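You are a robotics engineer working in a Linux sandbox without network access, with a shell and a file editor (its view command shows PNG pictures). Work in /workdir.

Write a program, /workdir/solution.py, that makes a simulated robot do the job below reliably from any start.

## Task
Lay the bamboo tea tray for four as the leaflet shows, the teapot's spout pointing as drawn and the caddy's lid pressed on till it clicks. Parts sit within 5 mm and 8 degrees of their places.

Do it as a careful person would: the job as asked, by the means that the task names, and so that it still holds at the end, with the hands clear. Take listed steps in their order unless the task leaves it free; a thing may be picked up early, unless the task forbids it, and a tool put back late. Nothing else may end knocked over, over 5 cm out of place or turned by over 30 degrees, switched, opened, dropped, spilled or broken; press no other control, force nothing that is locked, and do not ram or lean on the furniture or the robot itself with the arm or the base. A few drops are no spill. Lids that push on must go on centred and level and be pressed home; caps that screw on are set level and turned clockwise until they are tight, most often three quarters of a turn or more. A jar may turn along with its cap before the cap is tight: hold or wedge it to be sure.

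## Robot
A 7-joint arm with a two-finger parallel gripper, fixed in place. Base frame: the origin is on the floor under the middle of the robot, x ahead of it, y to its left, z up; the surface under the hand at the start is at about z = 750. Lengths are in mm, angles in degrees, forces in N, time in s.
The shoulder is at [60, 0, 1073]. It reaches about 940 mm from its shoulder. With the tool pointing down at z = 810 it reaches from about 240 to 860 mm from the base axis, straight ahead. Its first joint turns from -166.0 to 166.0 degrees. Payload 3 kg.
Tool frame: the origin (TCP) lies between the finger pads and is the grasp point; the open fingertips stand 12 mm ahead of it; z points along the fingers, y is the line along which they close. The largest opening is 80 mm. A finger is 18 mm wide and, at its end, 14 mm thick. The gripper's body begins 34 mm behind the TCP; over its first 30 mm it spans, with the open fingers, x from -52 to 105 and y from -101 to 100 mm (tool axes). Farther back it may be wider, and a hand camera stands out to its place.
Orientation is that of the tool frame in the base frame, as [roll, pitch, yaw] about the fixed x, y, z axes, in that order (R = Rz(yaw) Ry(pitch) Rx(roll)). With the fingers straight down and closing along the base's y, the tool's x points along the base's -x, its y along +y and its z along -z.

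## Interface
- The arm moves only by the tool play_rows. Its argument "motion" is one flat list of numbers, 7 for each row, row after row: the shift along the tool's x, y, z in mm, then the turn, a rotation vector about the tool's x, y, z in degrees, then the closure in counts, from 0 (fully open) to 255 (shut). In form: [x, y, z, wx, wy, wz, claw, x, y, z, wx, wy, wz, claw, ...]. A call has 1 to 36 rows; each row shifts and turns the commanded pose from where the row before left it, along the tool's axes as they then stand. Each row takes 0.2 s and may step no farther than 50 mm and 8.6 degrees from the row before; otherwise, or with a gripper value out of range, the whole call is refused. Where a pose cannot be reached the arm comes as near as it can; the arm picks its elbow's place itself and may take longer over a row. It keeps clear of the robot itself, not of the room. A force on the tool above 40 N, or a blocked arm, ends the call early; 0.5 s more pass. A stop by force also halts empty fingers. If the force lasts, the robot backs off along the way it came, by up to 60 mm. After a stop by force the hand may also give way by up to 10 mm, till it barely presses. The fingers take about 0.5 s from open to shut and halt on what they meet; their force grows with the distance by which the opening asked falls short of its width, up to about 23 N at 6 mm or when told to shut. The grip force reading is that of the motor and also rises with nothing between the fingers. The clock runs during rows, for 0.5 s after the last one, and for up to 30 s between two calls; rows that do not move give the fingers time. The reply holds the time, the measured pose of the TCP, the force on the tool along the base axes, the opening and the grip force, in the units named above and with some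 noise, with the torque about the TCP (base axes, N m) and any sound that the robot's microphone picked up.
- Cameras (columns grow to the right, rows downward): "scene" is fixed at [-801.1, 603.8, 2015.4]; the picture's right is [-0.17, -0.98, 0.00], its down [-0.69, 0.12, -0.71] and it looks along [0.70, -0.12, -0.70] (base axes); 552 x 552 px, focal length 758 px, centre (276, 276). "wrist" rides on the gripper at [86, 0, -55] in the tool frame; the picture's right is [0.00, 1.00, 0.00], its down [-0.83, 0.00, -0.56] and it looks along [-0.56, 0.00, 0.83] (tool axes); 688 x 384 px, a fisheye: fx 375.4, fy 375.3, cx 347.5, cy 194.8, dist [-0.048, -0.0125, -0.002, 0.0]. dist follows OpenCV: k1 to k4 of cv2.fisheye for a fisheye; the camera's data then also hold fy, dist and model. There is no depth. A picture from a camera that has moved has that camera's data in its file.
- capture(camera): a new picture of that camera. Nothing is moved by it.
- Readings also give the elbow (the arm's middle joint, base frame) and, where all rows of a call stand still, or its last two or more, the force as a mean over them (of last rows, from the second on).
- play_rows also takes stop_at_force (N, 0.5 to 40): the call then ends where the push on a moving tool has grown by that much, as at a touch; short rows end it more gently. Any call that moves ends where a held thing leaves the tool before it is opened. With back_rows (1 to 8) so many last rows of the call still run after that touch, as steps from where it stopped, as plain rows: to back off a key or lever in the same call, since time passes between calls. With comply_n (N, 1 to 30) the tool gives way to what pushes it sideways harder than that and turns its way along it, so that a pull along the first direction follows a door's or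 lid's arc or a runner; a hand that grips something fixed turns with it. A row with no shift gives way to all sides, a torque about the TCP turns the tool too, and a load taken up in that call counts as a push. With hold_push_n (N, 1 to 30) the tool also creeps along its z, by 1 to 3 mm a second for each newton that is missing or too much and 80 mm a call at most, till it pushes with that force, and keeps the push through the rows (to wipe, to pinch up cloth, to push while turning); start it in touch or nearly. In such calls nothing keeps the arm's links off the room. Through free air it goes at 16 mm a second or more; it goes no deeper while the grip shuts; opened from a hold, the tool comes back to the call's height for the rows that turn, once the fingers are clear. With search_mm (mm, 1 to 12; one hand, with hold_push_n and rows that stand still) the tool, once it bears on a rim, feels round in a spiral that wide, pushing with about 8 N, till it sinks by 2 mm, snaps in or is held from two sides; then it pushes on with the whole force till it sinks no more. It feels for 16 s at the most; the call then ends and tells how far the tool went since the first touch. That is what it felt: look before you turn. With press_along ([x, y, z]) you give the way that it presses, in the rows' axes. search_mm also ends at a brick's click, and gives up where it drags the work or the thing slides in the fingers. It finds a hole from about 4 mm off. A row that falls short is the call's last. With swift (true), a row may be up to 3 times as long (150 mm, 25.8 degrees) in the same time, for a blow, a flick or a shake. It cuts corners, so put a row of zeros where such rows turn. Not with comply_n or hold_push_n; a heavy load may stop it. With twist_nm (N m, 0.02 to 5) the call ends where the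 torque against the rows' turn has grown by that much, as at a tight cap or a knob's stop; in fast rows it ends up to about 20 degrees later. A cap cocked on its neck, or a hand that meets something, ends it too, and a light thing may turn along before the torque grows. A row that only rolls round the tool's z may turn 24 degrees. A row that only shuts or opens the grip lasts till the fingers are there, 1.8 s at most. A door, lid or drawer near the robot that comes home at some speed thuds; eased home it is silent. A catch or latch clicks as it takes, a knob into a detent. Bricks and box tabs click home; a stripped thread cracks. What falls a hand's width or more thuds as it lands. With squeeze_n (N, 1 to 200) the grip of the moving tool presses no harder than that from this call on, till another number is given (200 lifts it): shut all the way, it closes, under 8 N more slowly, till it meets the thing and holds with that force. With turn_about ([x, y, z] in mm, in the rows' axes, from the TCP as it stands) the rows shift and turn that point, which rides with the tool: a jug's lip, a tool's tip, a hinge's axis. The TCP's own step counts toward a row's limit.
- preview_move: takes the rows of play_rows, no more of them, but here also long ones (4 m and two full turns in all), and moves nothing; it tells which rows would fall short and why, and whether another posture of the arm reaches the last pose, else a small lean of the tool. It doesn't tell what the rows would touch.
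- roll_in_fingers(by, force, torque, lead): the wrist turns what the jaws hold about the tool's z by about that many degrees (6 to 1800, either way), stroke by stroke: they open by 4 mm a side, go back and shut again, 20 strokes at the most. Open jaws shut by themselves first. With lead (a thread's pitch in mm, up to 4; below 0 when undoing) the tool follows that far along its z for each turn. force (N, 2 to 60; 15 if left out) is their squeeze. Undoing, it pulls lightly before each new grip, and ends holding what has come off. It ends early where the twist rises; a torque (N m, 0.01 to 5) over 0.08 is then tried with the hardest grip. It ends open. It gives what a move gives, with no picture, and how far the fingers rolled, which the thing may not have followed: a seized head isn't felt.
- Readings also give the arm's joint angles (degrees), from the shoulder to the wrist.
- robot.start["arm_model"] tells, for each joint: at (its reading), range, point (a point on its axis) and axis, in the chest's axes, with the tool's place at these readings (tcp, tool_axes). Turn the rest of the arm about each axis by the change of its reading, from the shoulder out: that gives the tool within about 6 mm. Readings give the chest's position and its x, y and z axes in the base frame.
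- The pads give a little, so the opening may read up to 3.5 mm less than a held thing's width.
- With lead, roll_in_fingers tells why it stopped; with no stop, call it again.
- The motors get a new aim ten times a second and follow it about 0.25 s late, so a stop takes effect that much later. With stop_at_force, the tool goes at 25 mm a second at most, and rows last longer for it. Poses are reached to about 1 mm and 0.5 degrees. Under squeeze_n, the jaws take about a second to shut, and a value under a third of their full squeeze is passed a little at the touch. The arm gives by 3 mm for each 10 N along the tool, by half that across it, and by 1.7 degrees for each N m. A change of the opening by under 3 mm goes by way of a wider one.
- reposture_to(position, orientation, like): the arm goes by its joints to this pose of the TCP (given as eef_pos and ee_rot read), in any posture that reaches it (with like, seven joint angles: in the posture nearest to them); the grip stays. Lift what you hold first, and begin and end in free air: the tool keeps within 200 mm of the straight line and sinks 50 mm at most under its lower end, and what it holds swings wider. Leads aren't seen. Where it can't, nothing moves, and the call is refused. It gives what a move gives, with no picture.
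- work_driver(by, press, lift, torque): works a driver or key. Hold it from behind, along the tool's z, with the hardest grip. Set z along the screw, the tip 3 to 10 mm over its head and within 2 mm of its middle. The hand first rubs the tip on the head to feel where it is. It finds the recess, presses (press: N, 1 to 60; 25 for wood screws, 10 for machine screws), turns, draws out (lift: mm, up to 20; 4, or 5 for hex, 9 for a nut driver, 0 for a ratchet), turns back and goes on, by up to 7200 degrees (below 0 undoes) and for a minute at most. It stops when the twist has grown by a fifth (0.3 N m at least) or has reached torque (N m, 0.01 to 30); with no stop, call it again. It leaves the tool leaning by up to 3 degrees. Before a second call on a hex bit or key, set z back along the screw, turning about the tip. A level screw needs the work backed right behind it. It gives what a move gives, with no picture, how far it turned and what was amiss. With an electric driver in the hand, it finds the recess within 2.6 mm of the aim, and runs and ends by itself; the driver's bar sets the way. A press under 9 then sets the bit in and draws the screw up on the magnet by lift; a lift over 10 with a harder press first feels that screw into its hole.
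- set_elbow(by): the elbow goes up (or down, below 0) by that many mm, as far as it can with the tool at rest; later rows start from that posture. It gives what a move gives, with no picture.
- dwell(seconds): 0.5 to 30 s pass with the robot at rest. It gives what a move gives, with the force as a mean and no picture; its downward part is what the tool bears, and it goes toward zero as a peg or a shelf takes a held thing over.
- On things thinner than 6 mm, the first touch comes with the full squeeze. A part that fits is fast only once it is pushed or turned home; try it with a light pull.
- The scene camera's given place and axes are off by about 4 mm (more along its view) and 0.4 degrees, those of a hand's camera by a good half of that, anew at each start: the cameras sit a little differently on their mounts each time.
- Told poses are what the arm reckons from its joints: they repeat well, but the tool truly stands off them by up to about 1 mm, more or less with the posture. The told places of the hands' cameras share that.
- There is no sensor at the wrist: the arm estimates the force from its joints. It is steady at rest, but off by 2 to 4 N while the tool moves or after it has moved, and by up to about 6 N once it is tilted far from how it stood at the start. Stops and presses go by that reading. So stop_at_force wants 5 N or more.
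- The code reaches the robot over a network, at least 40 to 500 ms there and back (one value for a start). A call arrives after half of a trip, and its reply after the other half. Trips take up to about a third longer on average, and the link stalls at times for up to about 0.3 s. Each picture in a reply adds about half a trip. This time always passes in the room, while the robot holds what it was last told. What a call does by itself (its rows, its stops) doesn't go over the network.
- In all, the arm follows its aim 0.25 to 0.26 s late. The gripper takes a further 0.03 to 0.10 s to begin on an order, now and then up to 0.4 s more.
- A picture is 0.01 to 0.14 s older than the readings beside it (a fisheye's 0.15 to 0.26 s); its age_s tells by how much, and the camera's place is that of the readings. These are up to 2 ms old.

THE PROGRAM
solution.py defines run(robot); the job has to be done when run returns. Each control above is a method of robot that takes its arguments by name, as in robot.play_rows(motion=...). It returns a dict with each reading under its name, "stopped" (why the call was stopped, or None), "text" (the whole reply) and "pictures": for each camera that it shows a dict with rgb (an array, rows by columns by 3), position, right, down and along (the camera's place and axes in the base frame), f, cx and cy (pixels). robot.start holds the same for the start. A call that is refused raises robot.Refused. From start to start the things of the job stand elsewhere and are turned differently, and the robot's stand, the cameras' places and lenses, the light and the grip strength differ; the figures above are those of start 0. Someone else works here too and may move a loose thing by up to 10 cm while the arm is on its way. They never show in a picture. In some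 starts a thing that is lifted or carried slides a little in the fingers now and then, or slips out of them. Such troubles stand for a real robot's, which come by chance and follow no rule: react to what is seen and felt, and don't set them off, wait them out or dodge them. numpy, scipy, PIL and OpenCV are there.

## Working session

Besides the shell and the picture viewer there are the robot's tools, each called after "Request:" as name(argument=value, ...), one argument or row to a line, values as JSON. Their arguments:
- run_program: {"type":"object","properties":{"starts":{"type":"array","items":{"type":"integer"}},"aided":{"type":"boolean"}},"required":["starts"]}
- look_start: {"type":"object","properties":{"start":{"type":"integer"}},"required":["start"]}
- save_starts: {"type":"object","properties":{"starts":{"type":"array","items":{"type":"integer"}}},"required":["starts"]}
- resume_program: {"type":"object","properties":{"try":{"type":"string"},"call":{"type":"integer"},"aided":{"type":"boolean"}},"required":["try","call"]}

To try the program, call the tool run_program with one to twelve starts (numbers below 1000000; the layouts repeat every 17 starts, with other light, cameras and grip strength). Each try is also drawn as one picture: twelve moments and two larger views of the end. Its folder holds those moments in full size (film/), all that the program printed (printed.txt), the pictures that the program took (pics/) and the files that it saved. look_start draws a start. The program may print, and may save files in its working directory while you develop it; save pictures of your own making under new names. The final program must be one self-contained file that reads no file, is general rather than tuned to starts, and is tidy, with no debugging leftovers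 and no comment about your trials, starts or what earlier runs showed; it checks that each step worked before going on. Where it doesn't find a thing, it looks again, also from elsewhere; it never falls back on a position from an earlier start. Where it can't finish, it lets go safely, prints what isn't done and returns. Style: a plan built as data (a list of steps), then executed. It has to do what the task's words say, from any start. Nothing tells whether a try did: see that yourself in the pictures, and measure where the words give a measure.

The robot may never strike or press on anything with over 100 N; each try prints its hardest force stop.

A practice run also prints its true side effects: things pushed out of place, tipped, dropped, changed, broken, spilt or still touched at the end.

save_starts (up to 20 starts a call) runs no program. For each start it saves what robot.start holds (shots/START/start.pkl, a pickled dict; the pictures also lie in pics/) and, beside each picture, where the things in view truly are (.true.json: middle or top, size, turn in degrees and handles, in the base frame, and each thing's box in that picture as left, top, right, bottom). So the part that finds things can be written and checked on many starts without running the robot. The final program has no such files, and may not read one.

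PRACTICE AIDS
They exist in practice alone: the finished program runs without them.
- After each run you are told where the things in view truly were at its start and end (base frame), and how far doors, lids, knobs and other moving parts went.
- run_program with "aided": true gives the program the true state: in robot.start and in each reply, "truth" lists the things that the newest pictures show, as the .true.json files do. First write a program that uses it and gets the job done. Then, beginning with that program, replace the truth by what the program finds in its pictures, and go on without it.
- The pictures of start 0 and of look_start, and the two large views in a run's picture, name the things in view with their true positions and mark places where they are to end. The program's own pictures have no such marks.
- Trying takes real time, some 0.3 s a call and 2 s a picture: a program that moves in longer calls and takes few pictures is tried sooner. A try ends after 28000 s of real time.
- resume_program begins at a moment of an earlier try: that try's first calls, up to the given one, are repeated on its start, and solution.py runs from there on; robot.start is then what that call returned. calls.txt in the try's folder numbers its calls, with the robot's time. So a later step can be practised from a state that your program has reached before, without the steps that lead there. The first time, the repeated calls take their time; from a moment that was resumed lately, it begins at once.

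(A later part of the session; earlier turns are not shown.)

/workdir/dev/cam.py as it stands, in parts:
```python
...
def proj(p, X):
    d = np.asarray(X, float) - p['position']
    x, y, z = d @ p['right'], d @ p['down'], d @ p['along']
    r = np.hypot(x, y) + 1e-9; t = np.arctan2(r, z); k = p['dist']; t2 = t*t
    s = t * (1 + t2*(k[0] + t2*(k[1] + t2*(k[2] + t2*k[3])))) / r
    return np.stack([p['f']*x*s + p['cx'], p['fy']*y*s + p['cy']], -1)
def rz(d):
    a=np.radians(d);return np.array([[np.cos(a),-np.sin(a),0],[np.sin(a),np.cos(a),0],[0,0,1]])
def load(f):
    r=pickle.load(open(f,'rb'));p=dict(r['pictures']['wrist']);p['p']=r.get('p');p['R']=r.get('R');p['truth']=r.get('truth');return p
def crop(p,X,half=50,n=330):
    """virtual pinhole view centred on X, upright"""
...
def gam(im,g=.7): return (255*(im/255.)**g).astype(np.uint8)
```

View /workdir/tmp/o0.png

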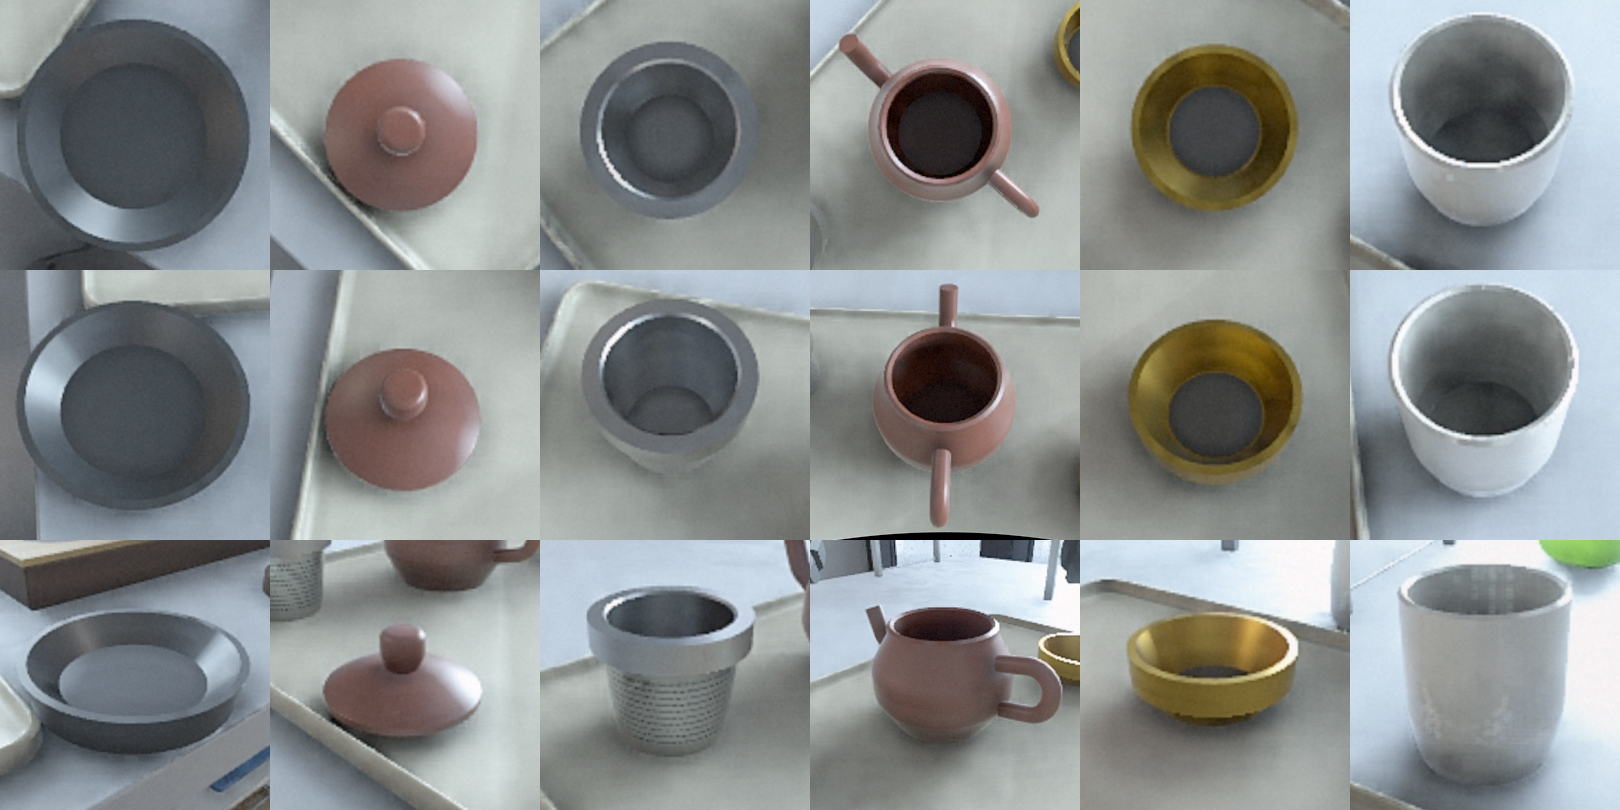

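View /workdir/tmp/o1.png

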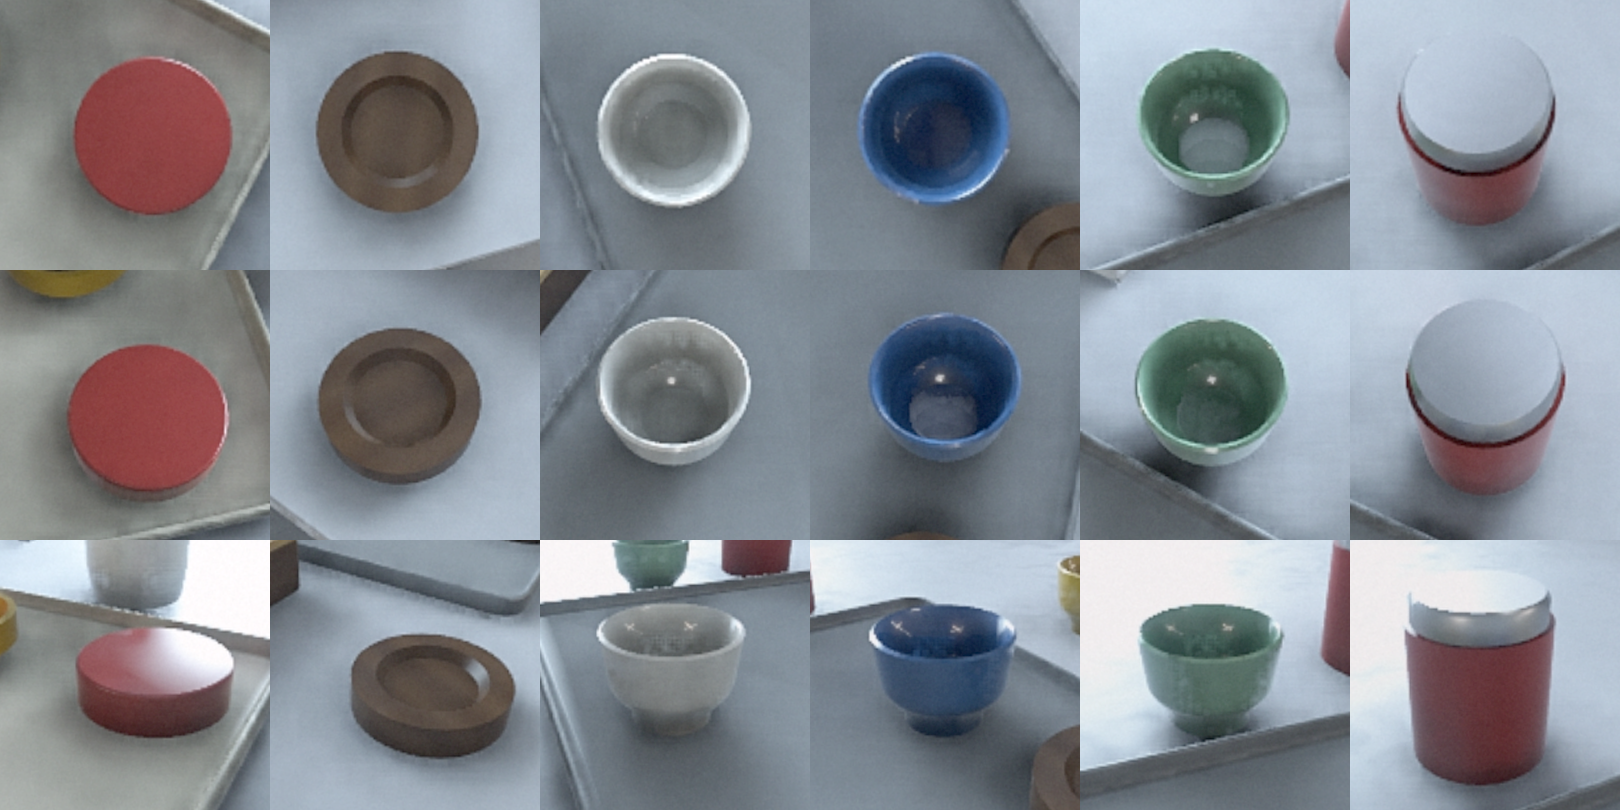

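```bash
cd /workdir; cat > tmp/l.py <<'E'
import sys; sys.path.insert(0,'dev')
from cam import *
fs=sorted(glob.glob('runs/003_start0/shot*.pkl'))
p=load(fs[0])
U,V=np.meshgrid(np.arange(-200,200,.5),np.arange(125,-125,-.5))
X=np.stack([U,V,0*U+782],-1)@rz(-45).T+[416,394,0]
uv=proj(p,X).astype(np.float32);im=cv2.remap(p['rgb'],uv[...,0],uv[...,1],cv2.INTER_CUBIC)
g=cv2.GaussianBlur(im.astype(np.float32),(0,0),1.5)
m=((g[...,1]<90)).astype(np.uint8);m=cv2.morphologyEx(m,cv2.MORPH_OPEN,np.ones((15,15)))
n,l,st,ce=cv2.connectedComponentsWithStats(m)
for k in range(1,n): print((ce[k]*[.5,-.5]+[-200,125]).round(1),np.sqrt(st[k,4]/np.pi)/2)
q=load(fs[3])['rgb'];f1=load(fs[41])['rgb'];f2=load(fs[44])['rgb']
cv2.imwrite('tmp/a.png',np.vstack([np.hstack([cv2.resize(im,(688,384)),q]),np.hstack([f1,f2])])[...,::-1])
for f in fs[::9]:
    p=load(f);print(p['R'].T@(p['position']-p['p']),p['R'].T@p['along'],p['R'].T@p['right'])
for i in range(1,17,3):
    s=pickle.load(open(f'shots/{i}/start.pkl','rb'));p=s['pictures']['wrist']
    from scipy.spatial.transform import Rotation as Rot
    R=Rot.from_euler('xyz',s['ee_rot'],degrees=True).as_matrix();print(i,R.T@(p['position']-s['eef_pos']),R.T@p['along'],p['cx'],p['cy'])
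E
python3 tmp/l.py
```

```text
[-43.3 114.5] 35.575273821388244
[191.3 109.7] 8.69474542287756
[173.4  -3.5] 30.140610729853144
[-187.4   26.7] 22.249751694959215
[-99.6  44.8] 43.69192104858447
[27.7 49.1] 27.71285221499117
[116.9  49. ] 26.70530471638141
[-198.    47.8] 4.770655810487803
[191.8 -10.5] 19.149229459268767
[-42.6 -61.9] 28.823407205597565
[ 38.5 -61.9] 28.79716706518752
[-124.3  -62. ] 28.770902992797215
[119.5 -61.8] 28.44405303763249
[-192.8  -56.5] 5.585191925620057
[-113.6 -113.3] 13.599192765483634
[ -16.6 -118.1] 22.56758334191025
[ 174.8 -122.3] 3.5570799788317498
[ 85.48973793   0.66634743 -53.36272753] [-5.63587411e-01  4.27325548e-04  8.26105536e-01] [ 1.75835438e-04  1.00000410e+00 -4.68074167e-04]
[ 84.92731615   0.08834376 -53.49797348] [-5.62284234e-01  2.37921517e-04  8.26877865e-01] [ 1.69482576e-04  9.99968969e-01 -3.63617831e-05]
[ 84.77881589   0.62102601 -53.44704579] [-0.56213241 -0.00113421  0.82698165] [-1.33136063e-03  9.99944627e-01  4.47554089e-04]
[ 85.15617376   0.77850495 -53.6       ] [-5.62456410e-01  3.41430318e-04  8.26800000e-01] [-6.41554511e-04  1.00000947e+00 -9.00000000e-04]
[ 85.49211511   0.80097353 -53.64929353] [-5.62410604e-01  3.47007685e-04  8.26782850e-01] [-3.57917382e-04  9.99999341e-01 -5.99376230e-04]
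[ 85.82193516   1.05213247 -53.64986917] [-5.63467740e-01 -2.16130426e-04  8.26184695e-01] [-1.08398220e-03  9.99993823e-01 -4.98108854e-04]
1 [ 85.29359437  -0.8        -53.55121623] [-0.5605462  -0.0014      0.82812292] 347.5 194.8
4 [ 86.1  -0.4 -53.3] [-5.625e-01  6.000e-04  8.269e-01] 347.5 194.8
7 [ 85.    0.5 -53.7] [-0.5629  0.0012  0.8265] 347.5 194.8
10 [ 84.6   0.2 -53.4] [-0.5616  0.0025  0.8275] 347.5 194.8
13 [ 86.4  -0.5 -53.3] [-5.630e-01 -6.000e-04  8.264e-01] 347.5 194.8
16 [ 85.6  -1.  -53.6] [-0.5628  0.0014  0.8265] 347.5 194.8
```

View /workdir/tmp/a.png

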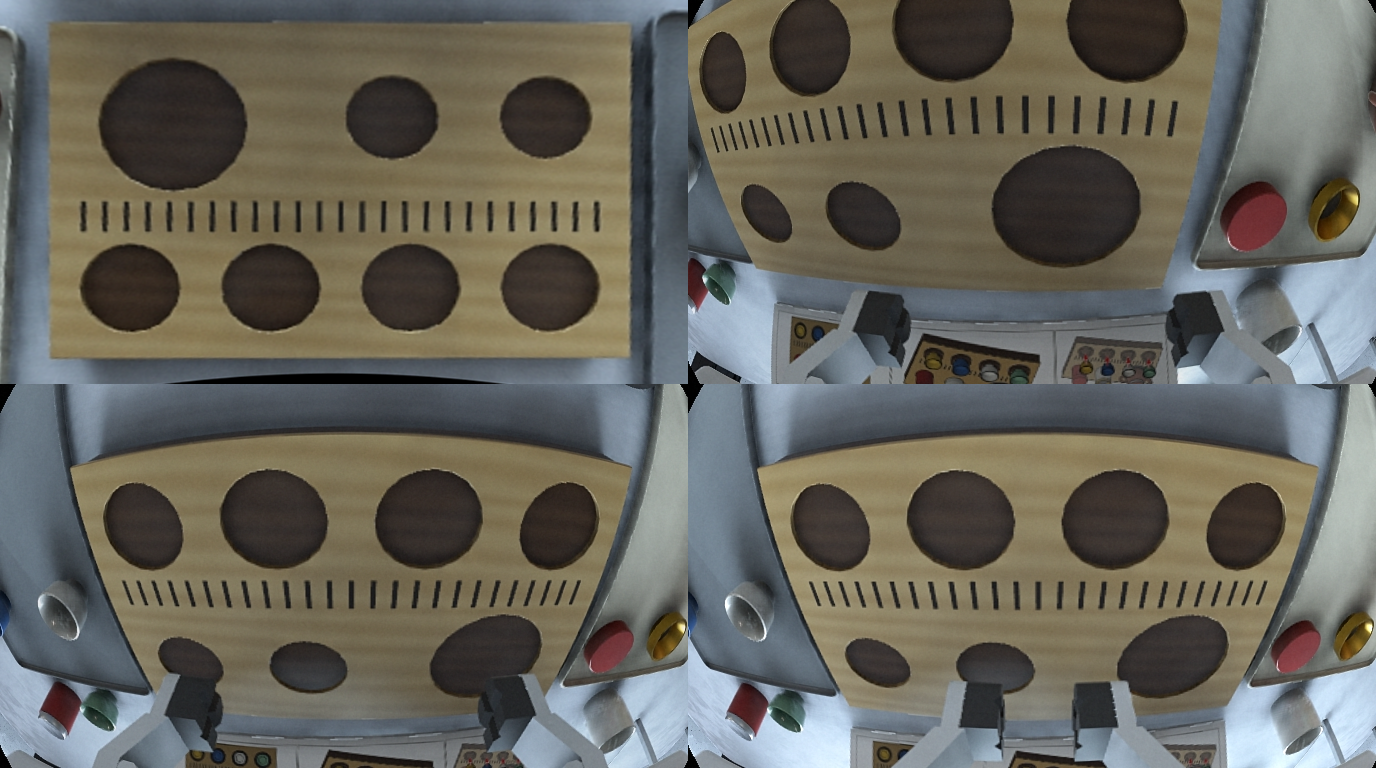

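```bash
cd /workdir; cat > tmp/l.py <<'E'
import sys; sys.path.insert(0,'dev')
from cam import *
np.set_printoptions(precision=2,suppress=True)
fs=sorted(glob.glob('runs/003_start0/shot*.pkl'))
for f in fs[:10]+fs[38:]:
    p=load(f);print(p['R'].T@(p['position']-p['p']),1000*p['R'].T@p['along'],p['p'],p['position'])
E
python3 tmp/l.py
```

```text
[ 85.49   0.67 -53.36] [-563.59    0.43  826.11] [436.9 415.3 999.2] [ 392.5  372.3 1078.8]
[ 84.73   0.4  -53.78] [-562.77   -0.92  826.63] [417.6 392.4 982.2] [ 459.9  331.7 1050. ]
[ 86.33  -0.03 -53.36] [-561.85   -0.09  827.28] [415.  395.3 982.4] [ 353.2  438.7 1050.2]
[ 85.72   0.74 -53.75] [-562.18   -1.01  827.02] [359.9 452.5 897.4] [299.  392.3 951.3]
[ 85.58   0.35 -53.65] [-562.11    0.64  827.02] [475.1 339.2 898. ] [414.4 279.  951.8]
[ 85.     1.11 -53.45] [-562.32   -0.38  826.97] [160.4 414.3 864. ] [145.2 357.5 945.4]
[ 85.09   0.36 -53.4 ] [-562.24   -0.83  826.95] [143.3 376.3 860.1] [193.6 307.9 913.8]
[ 86.75   0.45 -54.23] [-563.41   -0.91  826.12] [100.6 363.2 834.5] [ -0.2 351.7 847.7]
[ 84.93   0.77 -53.8 ] [-563.25   -0.06  826.34] [ 84.6 511.1 876.8] [ 80.9 452.9 958.7]
[ 84.93   0.09 -53.5 ] [-562.28    0.24  826.88] [ 74.1 471.4 871.3] [136.3 413.3 924.5]
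[ 86.04   0.77 -53.45] [-563.05   -0.34  826.49] [807.  256.  896.9] [725.2 229.  950.2]
[ 85.24   0.73 -53.75] [-562.31   -1.3   826.89] [807.2 264.8 883.9] [776.2 185.3 937.5]
[ 86.68   0.27 -54.02] [-563.06    0.47  826.37] [754.6 238.7 854.8] [658.2 205.7 861.8]
[ 85.71   0.93 -53.55] [-563.22    0.2   826.26] [374.3 351.2 900.4] [312.5 291.4 953.5]
[ 85.82   1.05 -53.65] [-563.47   -0.22  826.18] [374.2 351.2 900.3] [312.6 291.3 953.8]
[ 85.82   1.05 -53.65] [-563.47   -0.22  826.18] [374.2 351.2 900.3] [312.6 291.3 953.8]
[ 85.82   1.05 -53.65] [-563.47   -0.22  826.18] [374.2 351.2 900.3] [312.6 291.3 953.8]
[ 85.82   1.05 -53.65] [-563.47   -0.22  826.18] [374.2 351.2 900.3] [312.6 291.3 953.8]
```

```bash
cd /workdir; cat > tmp/ba.py <<'E'
import sys; sys.path.insert(0,'dev')
from cam import *
from scipy.spatial.transform import Rotation as Rot
from scipy.optimize import least_squares
np.set_printoptions(precision=2,suppress=True,linewidth=160)
fs=sorted(glob.glob('runs/003_start0/shot*.pkl'))
P=[load(fs[i]) for i in (0,1,2,3,4,41,27,29)]
MODE=sys.argv[1]
def cor(p,c):
    A=np.stack([p['right'],p['down'],p['along']],1);pos=p['position']
    if MODE=='eef':
        A=p['R']@np.array([[0,-.8267,-.5626],[1,0,0],[0,-.5626,.8267]]);pos=p['p']+p['R']@[85.6,0,-53.6]
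    B=A@Rot.from_rotvec(c[3:6],degrees=True).as_matrix()
    return dict(p,position=pos+A@c[:3],right=B[:,0],down=B[:,1],along=B[:,2],cx=p['cx']+c[6],cy=p['cy']+c[7],f=p['f']+c[8],fy=p['fy']+c[8])
g0=np.array([-99,45,43.7, 28,49,27.7, 117,49,26.7, -123,-62,29,-41,-62,29,41,-62,29,121,-62,29, -151,12.5,1.5,-25,-5])
def pts(g):
    X=[];N=[];K=[]
    a=np.linspace(0,2*np.pi,48,endpoint=False);u=np.stack([np.cos(a),np.sin(a),0*a],1)
    for k in range(7):
        X.append([g[3*k],g[3*k+1],0]+g[3*k+2]*u);N.append(u);K+= [0]*48
    for k in range(25):
        x=g[21]+k*g[22]
        for s in(-1,1):
            for y in(-20,-10): X.append([[x+s*g[23],y,0]]);N.append([[s,0,0]]);K.append(1)
        X.append([[x,g[24],0],[x,g[25],0]]);N.append([[0,-1,0],[0,1,0]]);K+=[1,1]
    for s in(-1,1):
        for x in np.arange(-160,161,10): X.append([[x,110*s,0]]);N.append([[0,-s,0]]);K.append(2)
        for y in np.arange(-100,101,10): X.append([[170*s,y,0]]);N.append([[-s,0,0]]);K.append(2)
    return np.vstack(X),np.vstack(N),np.array(K)
x=np.r_[np.zeros(9),416,394,782,-45,g0,np.zeros(3*len(P))]
def world(x):
    X,N,K=pts(x[13:39]);R=rz(x[12]);return X@R.T+x[9:12],N@R.T,K
for w in (6,3,2):
    X,N,K=world(x);obs=[]
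    for j,p in enumerate(P):
        q=cor(p,x[:9]);Y=X+x[39+3*j:42+3*j];uv=proj(q,Y);t=proj(q,Y+np.cross([0,0,1],N)*.1)-uv;n=np.stack([t[:,1],-t[:,0]],1);n/=np.linalg.norm(n,axis=1)[:,None]
        n*=np.sign(((proj(q,Y+N*.1)-uv)*n).sum(1))[:,None]
        ok=(uv[:,0]>20)&(uv[:,0]<668)&(uv[:,1]>8)&(uv[:,1]<285)&((K==1)|(((q['position']-X)*N).sum(1)>0))
        im=cv2.GaussianBlur(p['rgb'].astype(np.float32),(0,0),.7)
        o=np.arange(-w,w+.01,.25);S=(uv[:,None]+o[None,:,None]*n[:,None]).astype(np.float32)
        f=lambda S:cv2.remap(im,S[...,0].astype(np.float32),S[...,1].astype(np.float32),cv2.INTER_CUBIC)
        G=np.linalg.norm(f(S+.5*n[:,None])-f(S-.5*n[:,None]),axis=2);k=G.argmax(1);ok&=(k>0)&(k<len(o)-1)&(G.max(1)>5)
        obs.append((ok,(uv+o[k,None]*n)[ok],n[ok]))
    def res(x):
        X,_,_=world(x)
        return np.concatenate([((proj(cor(p,x[:9]),X[ok]+x[39+3*j:42+3*j])-u)*n).sum(1) for j,(p,(ok,u,n)) in enumerate(zip(P,obs))]+[x[39:]*float(sys.argv[2]),x[6:9]*float(sys.argv[3])])
    r=least_squares(res,x,loss='soft_l1',f_scale=.5);x=r.x
print('rms',np.median(abs(r.fun))*1.48,len(r.fun));print('cam',x[:9]);print('tray',x[9:13]);print(x[13:34].reshape(7,3).tolist().__repr__()[:0],x[13:39]);print(x[39:].reshape(-1,3).T)
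pickle.dump(x,open('tmp/ba_'+MODE+'.pkl','wb'))
E
python3 tmp/ba.py cam 1 .1; python3 tmp/ba.py eef 1 .1;  python3 tmp/ba.py cam 1 100; python3 -c "
import cv2,numpy as np
a=cv2.imread('shots/8/pics/000_scene.png')[60:220,310:470];b=cv2.imread('shots/16/pics/000_scene.png')[60:220,190:350];c=cv2.imread('shots/9/pics/000_scene.png')[120:280,280:440];d=cv2.imread('shots/15/pics/000_scene.png')[80:180,250:350]
cv2.imwrite('tmp/a.png',np.hstack([cv2.resize(i,(400,400),interpolation=cv2.INTER_CUBIC) for i in (a,b,c,d)]))"
```

```text
rms 0.29730591896605885 1987
cam [ 0.04  0.16 -1.28  0.11 -0.12 -0.09  0.94 -0.24  0.07]
tray [416.23 395.07 781.32 -44.96]
 [ -98.1    42.9    43.14   30.04   47.91   27.27  120.05   47.89   26.74 -123.07  -64.2    28.99  -41.07  -64.21   28.96   40.92  -64.15   28.97  122.93
  -64.14   28.91 -148.77   12.52   -0.    -27.29   -7.3 ]
[[ 0.09  0.05  0.1  -0.07 -0.04 -0.   -0.01 -0.12]
 [ 0.16  0.03  0.07  0.01 -0.17  0.12  0.01 -0.25]
 [-0.16 -0.19 -0.08  0.22  0.04  0.13 -0.    0.03]]
rms 0.31258913555982654 1998
cam [-0.24  0.88 -2.27  0.11 -0.15 -0.08  0.67 -0.27 -0.25]
tray [416.89 394.47 782.81 -44.93]
 [ -97.98   42.94   43.11   30.06   47.85   27.24  120.11   47.87   26.77 -122.96  -64.13   28.92  -41.    -64.15   28.93   40.94  -64.15   28.95  122.81
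  -64.22   28.83 -150.19   12.52    1.5   -27.27   -7.26]
[[ 0.15  0.1   0.3  -0.11 -0.23  0.03  0.05 -0.31]
 [ 0.07  0.18 -0.09  0.29 -0.01 -0.2  -0.05 -0.15]
 [ 0.05 -0.25  0.12 -0.04  0.04  0.08  0.   -0.03]]
rms 0.2830588463984528 1989
cam [ 0.03  0.08 -1.12  0.07 -0.27 -0.07  0.   -0.    0.  ]
tray [416.2  395.11 781.2  -44.98]
 [ -98.03   42.93   43.14   30.09   47.9    27.25  120.13   47.9    26.74 -123.1   -64.2    29.03  -40.99  -64.18   28.97   40.98  -64.15   28.97  122.91
  -64.17   28.87 -148.7    12.52    0.    -27.29   -7.29]
[[ 0.1   0.02  0.07 -0.08 -0.03  0.02  0.03 -0.14]
 [ 0.14  0.02  0.06  0.02 -0.16  0.13 -0.03 -0.19]
 [-0.17 -0.2  -0.04  0.14  0.07  0.13  0.    0.04]]
```

View /workdir/tmp/a.png

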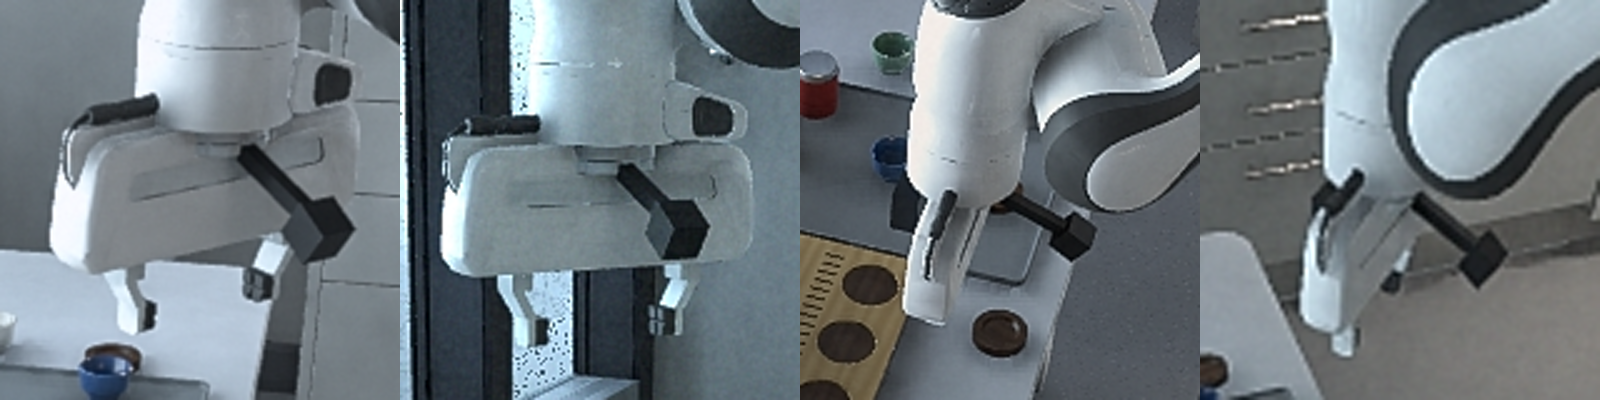

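```bash
cd /workdir; cat > tmp/prof.py <<'E'
import sys; sys.path.insert(0,'dev')
from cam import *
from scipy.spatial.transform import Rotation as Rot
from scipy.optimize import least_squares
np.set_printoptions(precision=1,suppress=True,linewidth=200)
c=pickle.load(open('tmp/ba_cam.pkl','rb'))
def cor(p):
    A=np.stack([p['right'],p['down'],p['along']],1);B=A@Rot.from_rotvec(c[3:6],degrees=True).as_matrix()
    return dict(p,position=p['position']+A@c[:3]+[0,-1.1,.8],right=B[:,0],down=B[:,1],along=B[:,2])
fs=sorted(glob.glob('runs/003_start0/shot*.pkl'))
O={
'dish':(5,(149,369,750),[(0,0,0),(42,0,0),(45.5,17,1),(42,17,1),(30,4,1),(0,4,0)]),
'lid':(8,(82,465,754),[(0,0,0),(16,0,0),(18,8,0),(28.5,8,0),(28.5,9,0),(18,14.5,0),(6,18,0),(7.5,24,0),(7.5,29,0),(5,31,0),(0,31,0)]),
'inf':(11,(23,570,754),[(0,0,0),(18,0,0),(22,37,0),(28,37,0),(28,46,1),(22.5,46,1),(16.5,2,1),(0,2,0)]),
'pot':(14,(118,621,754),[(0,0,0),(26,0,0),(27,4,0),(35,14,0),(38.5,26,0),(36,40,0),(28,54,0),(28,57,1),(25.5,57,1),(25,4,0),(0,4,0)]),
'str':(17,(221,666,754),[(0,0,0),(18,0,0),(25,10,0),(29.5,10,0),(29.5,21,1),(27,21,1),(16.5,2,1),(0,2,0)]),
'pit':(20,(326,727,750),[(0,0,0),(24,0,0),(27,10,0),(28.3,30,0),(28.3,61,0),(27.5,62,0),(26,61.5,1),(24,4,0),(0,4,0)]),
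'clid':(23,(287,610,754),[(0,0,0),(27.5,0,0),(27.5,15,1),(0,15,0)]),
'coa':(26,(360,171,750),[(0,0,0),(27.5,0,0),(28,13,1),(19.5,13,1),(16.5,9,1),(0,9,0)]),
'cupw':(29,(588,229,754),[(0,0,0),(14,0,0),(15,7,0),(22,14,0),(24.7,33,0),(24,34,0),(22.5,33.5,1),(20,14,0),(0,8,0)]),
'cupb':(32,(706,132,754),[(0,0,0),(14,0,0),(15,7,0),(22,14,0),(24.7,33,0),(24,34,0),(22.5,33.5,1),(20,14,0),(0,8,0)]),
'cupg':(35,(730,306,750),[(0,0,0),(14,0,0),(15,7,0),(22,14,0),(24.7,33,0),(24,34,0),(22.5,33.5,1),(20,14,0),(0,8,0)]),
'cad':(38,(804,256,750),[(0,0,0),(25.5,0,0),(25.5,52,1),(24,52,1),(24,59,0),(22,62,1),(0,62,0)]),
}
def topo(pr,C):
    """returns (segment, t, phi, kind)"""
    r,z=pr[:,0],pr[:,1];d=np.diff(pr[:,:2],axis=0);nr,nz=d[:,1],-d[:,0];D=np.hypot(*C[:2]);a0=np.arctan2(C[1],C[0])
    ph=np.linspace(0,2*np.pi,72,endpoint=False);out=[]
    front=nr[:,None]*(D*np.cos(ph)-r[:-1,None])+(nz*(C[2]-z[:-1]))[:,None]>0
    for k in range(1,len(pr)-1):
        cvx=d[k-1,0]*d[k,1]-d[k-1,1]*d[k,0]>0
        m=((front[k-1]!=front[k])&cvx)|(front[k-1]&front[k]&(pr[k,2]>0))
        out+=[(k,0,a+a0,0) for a in ph[m]]
    for k in range(len(d)):
        if nr[k]<=.3: continue
        cs=(r[k]-nz[k]*(C[2]-z[k])/nr[k])/D
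        if abs(cs)<1:
            n=int(np.hypot(*d[k])/3)
            out+=[(k,(j+.5)/n,a0+s*np.arccos(cs),1) for j in range(n) for s in(-1,1)]
    T=np.array(out);X,_=geo(pr,T)
    occ=np.zeros((400,300),np.uint8);cv2.fillPoly(occ,[np.round(pr[:,:2]*4).astype(np.int32)],1);occ=cv2.erode(occ,np.ones((3,3)))
    u=C-X;u/=np.linalg.norm(u,axis=1)[:,None];Y=X[:,None]+u[:,None]*np.arange(1,100,.5)[None,:,None]
    return T[~occ[np.clip(Y[...,2]*4+.5,0,399).astype(int),np.clip(np.hypot(Y[...,0],Y[...,1])*4+.5,0,299).astype(int)].any(1)]
def geo(pr,T):
    k=T[:,0].astype(int);d=pr[k+1,:2]-pr[k,:2];q=pr[k,:2]+T[:,1:2]*d;cs,sn=np.cos(T[:,2]),np.sin(T[:,2])
    t=np.where(T[:,3:]>0,np.stack([d[:,0]*cs,d[:,0]*sn,d[:,1]],1),np.stack([-sn,cs,0*cs],1))
    return np.stack([q[:,0]*cs,q[:,0]*sn,q[:,1]],1),t/np.linalg.norm(t,axis=1)[:,None]
cols=[]
for name,(i,pos,pr) in O.items():
    pr0=np.array(pr,float);P=[cor(load(fs[i+j])) for j in range(3)]
    x=np.zeros(2+pr0[:,:2].size)
    def un(x):
        pr=pr0.copy();pr[:,:2]+=x[2:].reshape(-1,2);return np.array(pos)+[*x[:2],0],pr
    for w,pw in ((9,100),(5,100),(3,100),(4,1),(3,.7),(2,.7)):
        o3,pr=un(x);obs=[]
        for p in P:
            T=topo(pr,p['position']-o3);X,t=geo(pr,T);uv=proj(p,X+o3);t=proj(p,X+o3+.1*t)-uv;n=np.stack([t[:,1],-t[:,0]],1);n/=np.linalg.norm(n,axis=1)[:,None]
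            im=cv2.GaussianBlur(p['rgb'].astype(np.float32),(0,0),.7)
            o=np.arange(-w,w+.01,.25);S=(uv[:,None]+o[None,:,None]*n[:,None]).astype(np.float32)
            f=lambda S:cv2.remap(im,S[...,0].astype(np.float32),S[...,1].astype(np.float32),cv2.INTER_CUBIC)
            G=np.linalg.norm(f(S+.5*n[:,None])-f(S-.5*n[:,None]),axis=2);k=G.argmax(1);ok=(k>0)&(k<len(o)-1)&(G.max(1)>4)
            obs.append((T[ok],(uv+o[k,None]*n)[ok],n[ok]))
        def res(x):
            o3,pr=un(x);W=np.ones((len(pr),2))*pw;W[pr0[:,1]==0,1]=100
            return np.concatenate([((proj(p,geo(pr,T)[0]+o3)-u)*n).sum(1) for p,(T,u,n) in zip(P,obs)]+[x[2:]*W.ravel()])
        x=least_squares(res,x,loss='soft_l1',f_scale=.7).x
    o3,pr=un(x);print(name,x[:2],pr[:,:2].round(1).tolist())
    col=[]
    for p in P[1:]:
        im,to=crop(p,o3+[0,0,pr[:,1].max()/2],75 if name=='pot' else 50 if name=='dish' else 42,400);im=gam(im)
        for q in to(geo(pr,topo(pr,p['position']-o3))[0]+o3): cv2.circle(im,(int(q[0]*4),int(q[1]*4)),4,(0,255,0),-1,cv2.LINE_AA,2)
        col.append(im)
    cols.append(col[1])
cv2.imwrite('tmp/a.png',np.vstack([np.hstack(cols[k:k+4]) for k in (0,4,8)]))
# teapot side plane
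o3=np.array([118,621,754.]);p=cor(load(fs[16]));U,V=np.meshgrid(np.arange(-80,80,.2),np.arange(70,-10,-.2))
uv=proj(p,np.stack([U,0*U,V],-1)@rz(-48).T+o3).astype(np.float32);im=gam(cv2.remap(p['rgb'],uv[...,0],uv[...,1],cv2.INTER_CUBIC))[...,::-1].copy()
im[::50]=255;im[:,::50]=255;cv2.imwrite('tmp/b.png',im)
E
python3 tmp/prof.py
```

```text
dish [-0.3 -0.5] [[0.0, 0.0], [41.1, 0.0], [45.3, 17.1], [46.0, 16.0], [30.5, 5.0], [0.0, 4.0]]
lid [-0.4 -0.6] [[-0.0, 0.0], [16.0, -0.0], [18.0, 8.0], [28.3, 7.2], [28.4, 9.4], [18.4, 15.2], [6.4, 17.9], [8.1, 23.4], [7.6, 29.0], [5.0, 31.0], [0.0, 31.0]]
inf [-1.2 -0.4] [[-0.0, -0.0], [19.4, 0.0], [24.4, 36.9], [28.0, 36.3], [28.0, 46.3], [21.4, 45.6], [17.6, 2.9], [0.0, 2.0]]
pot [-1.7  2. ] [[0.0, -0.0], [27.1, -0.0], [28.1, 3.4], [34.4, 13.2], [39.2, 31.8], [36.3, 40.2], [28.3, 54.1], [26.3, 57.8], [25.5, 57.0], [25.0, 4.0], [0.0, 4.0]]
str [-0.9 -0.3] [[0.0, -0.0], [15.5, 0.0], [25.0, 10.0], [28.8, 9.0], [29.5, 21.4], [26.4, 21.4], [17.5, 3.6], [0.0, 2.0]]
pit [-0.   0.7] [[0.0, 0.0], [25.2, 0.0], [27.2, 6.3], [29.1, 29.5], [28.0, 61.0], [28.0, 61.3], [26.2, 63.3], [24.0, 4.0], [0.0, 4.0]]
clid [2.1 0.7] [[-0.0, -0.0], [26.8, 0.0], [26.8, 15.9], [0.0, 15.0]]
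coa [-0.7 -0.1] [[-0.0, -0.0], [27.6, 0.0], [28.0, 12.9], [19.5, 13.0], [16.5, 8.9], [0.0, 9.0]]
cupw [0.4 0.2] [[-0.0, -0.0], [15.0, -0.0], [13.5, 8.3], [22.5, 13.9], [24.8, 34.3], [24.0, 34.0], [24.4, 34.9], [20.0, 14.0], [0.0, 8.0]]
cupb [-0.1 -0. ] [[0.0, -0.0], [14.3, -0.0], [14.8, 7.2], [21.9, 14.1], [23.7, 34.1], [23.7, 35.0], [23.7, 35.1], [20.0, 14.0], [0.0, 8.0]]
cupg [-1.  -0.2] [[0.0, -0.0], [14.6, -0.0], [14.4, 5.4], [22.3, 14.8], [24.2, 34.6], [24.0, 34.0], [23.4, 35.4], [20.0, 14.0], [0.0, 8.0]]
cad [0.  0.1] [[0.0, 0.0], [24.9, 0.0], [25.5, 53.3], [25.5, 53.2], [23.3, 60.2], [22.1, 62.3], [0.0, 62.0]]
```

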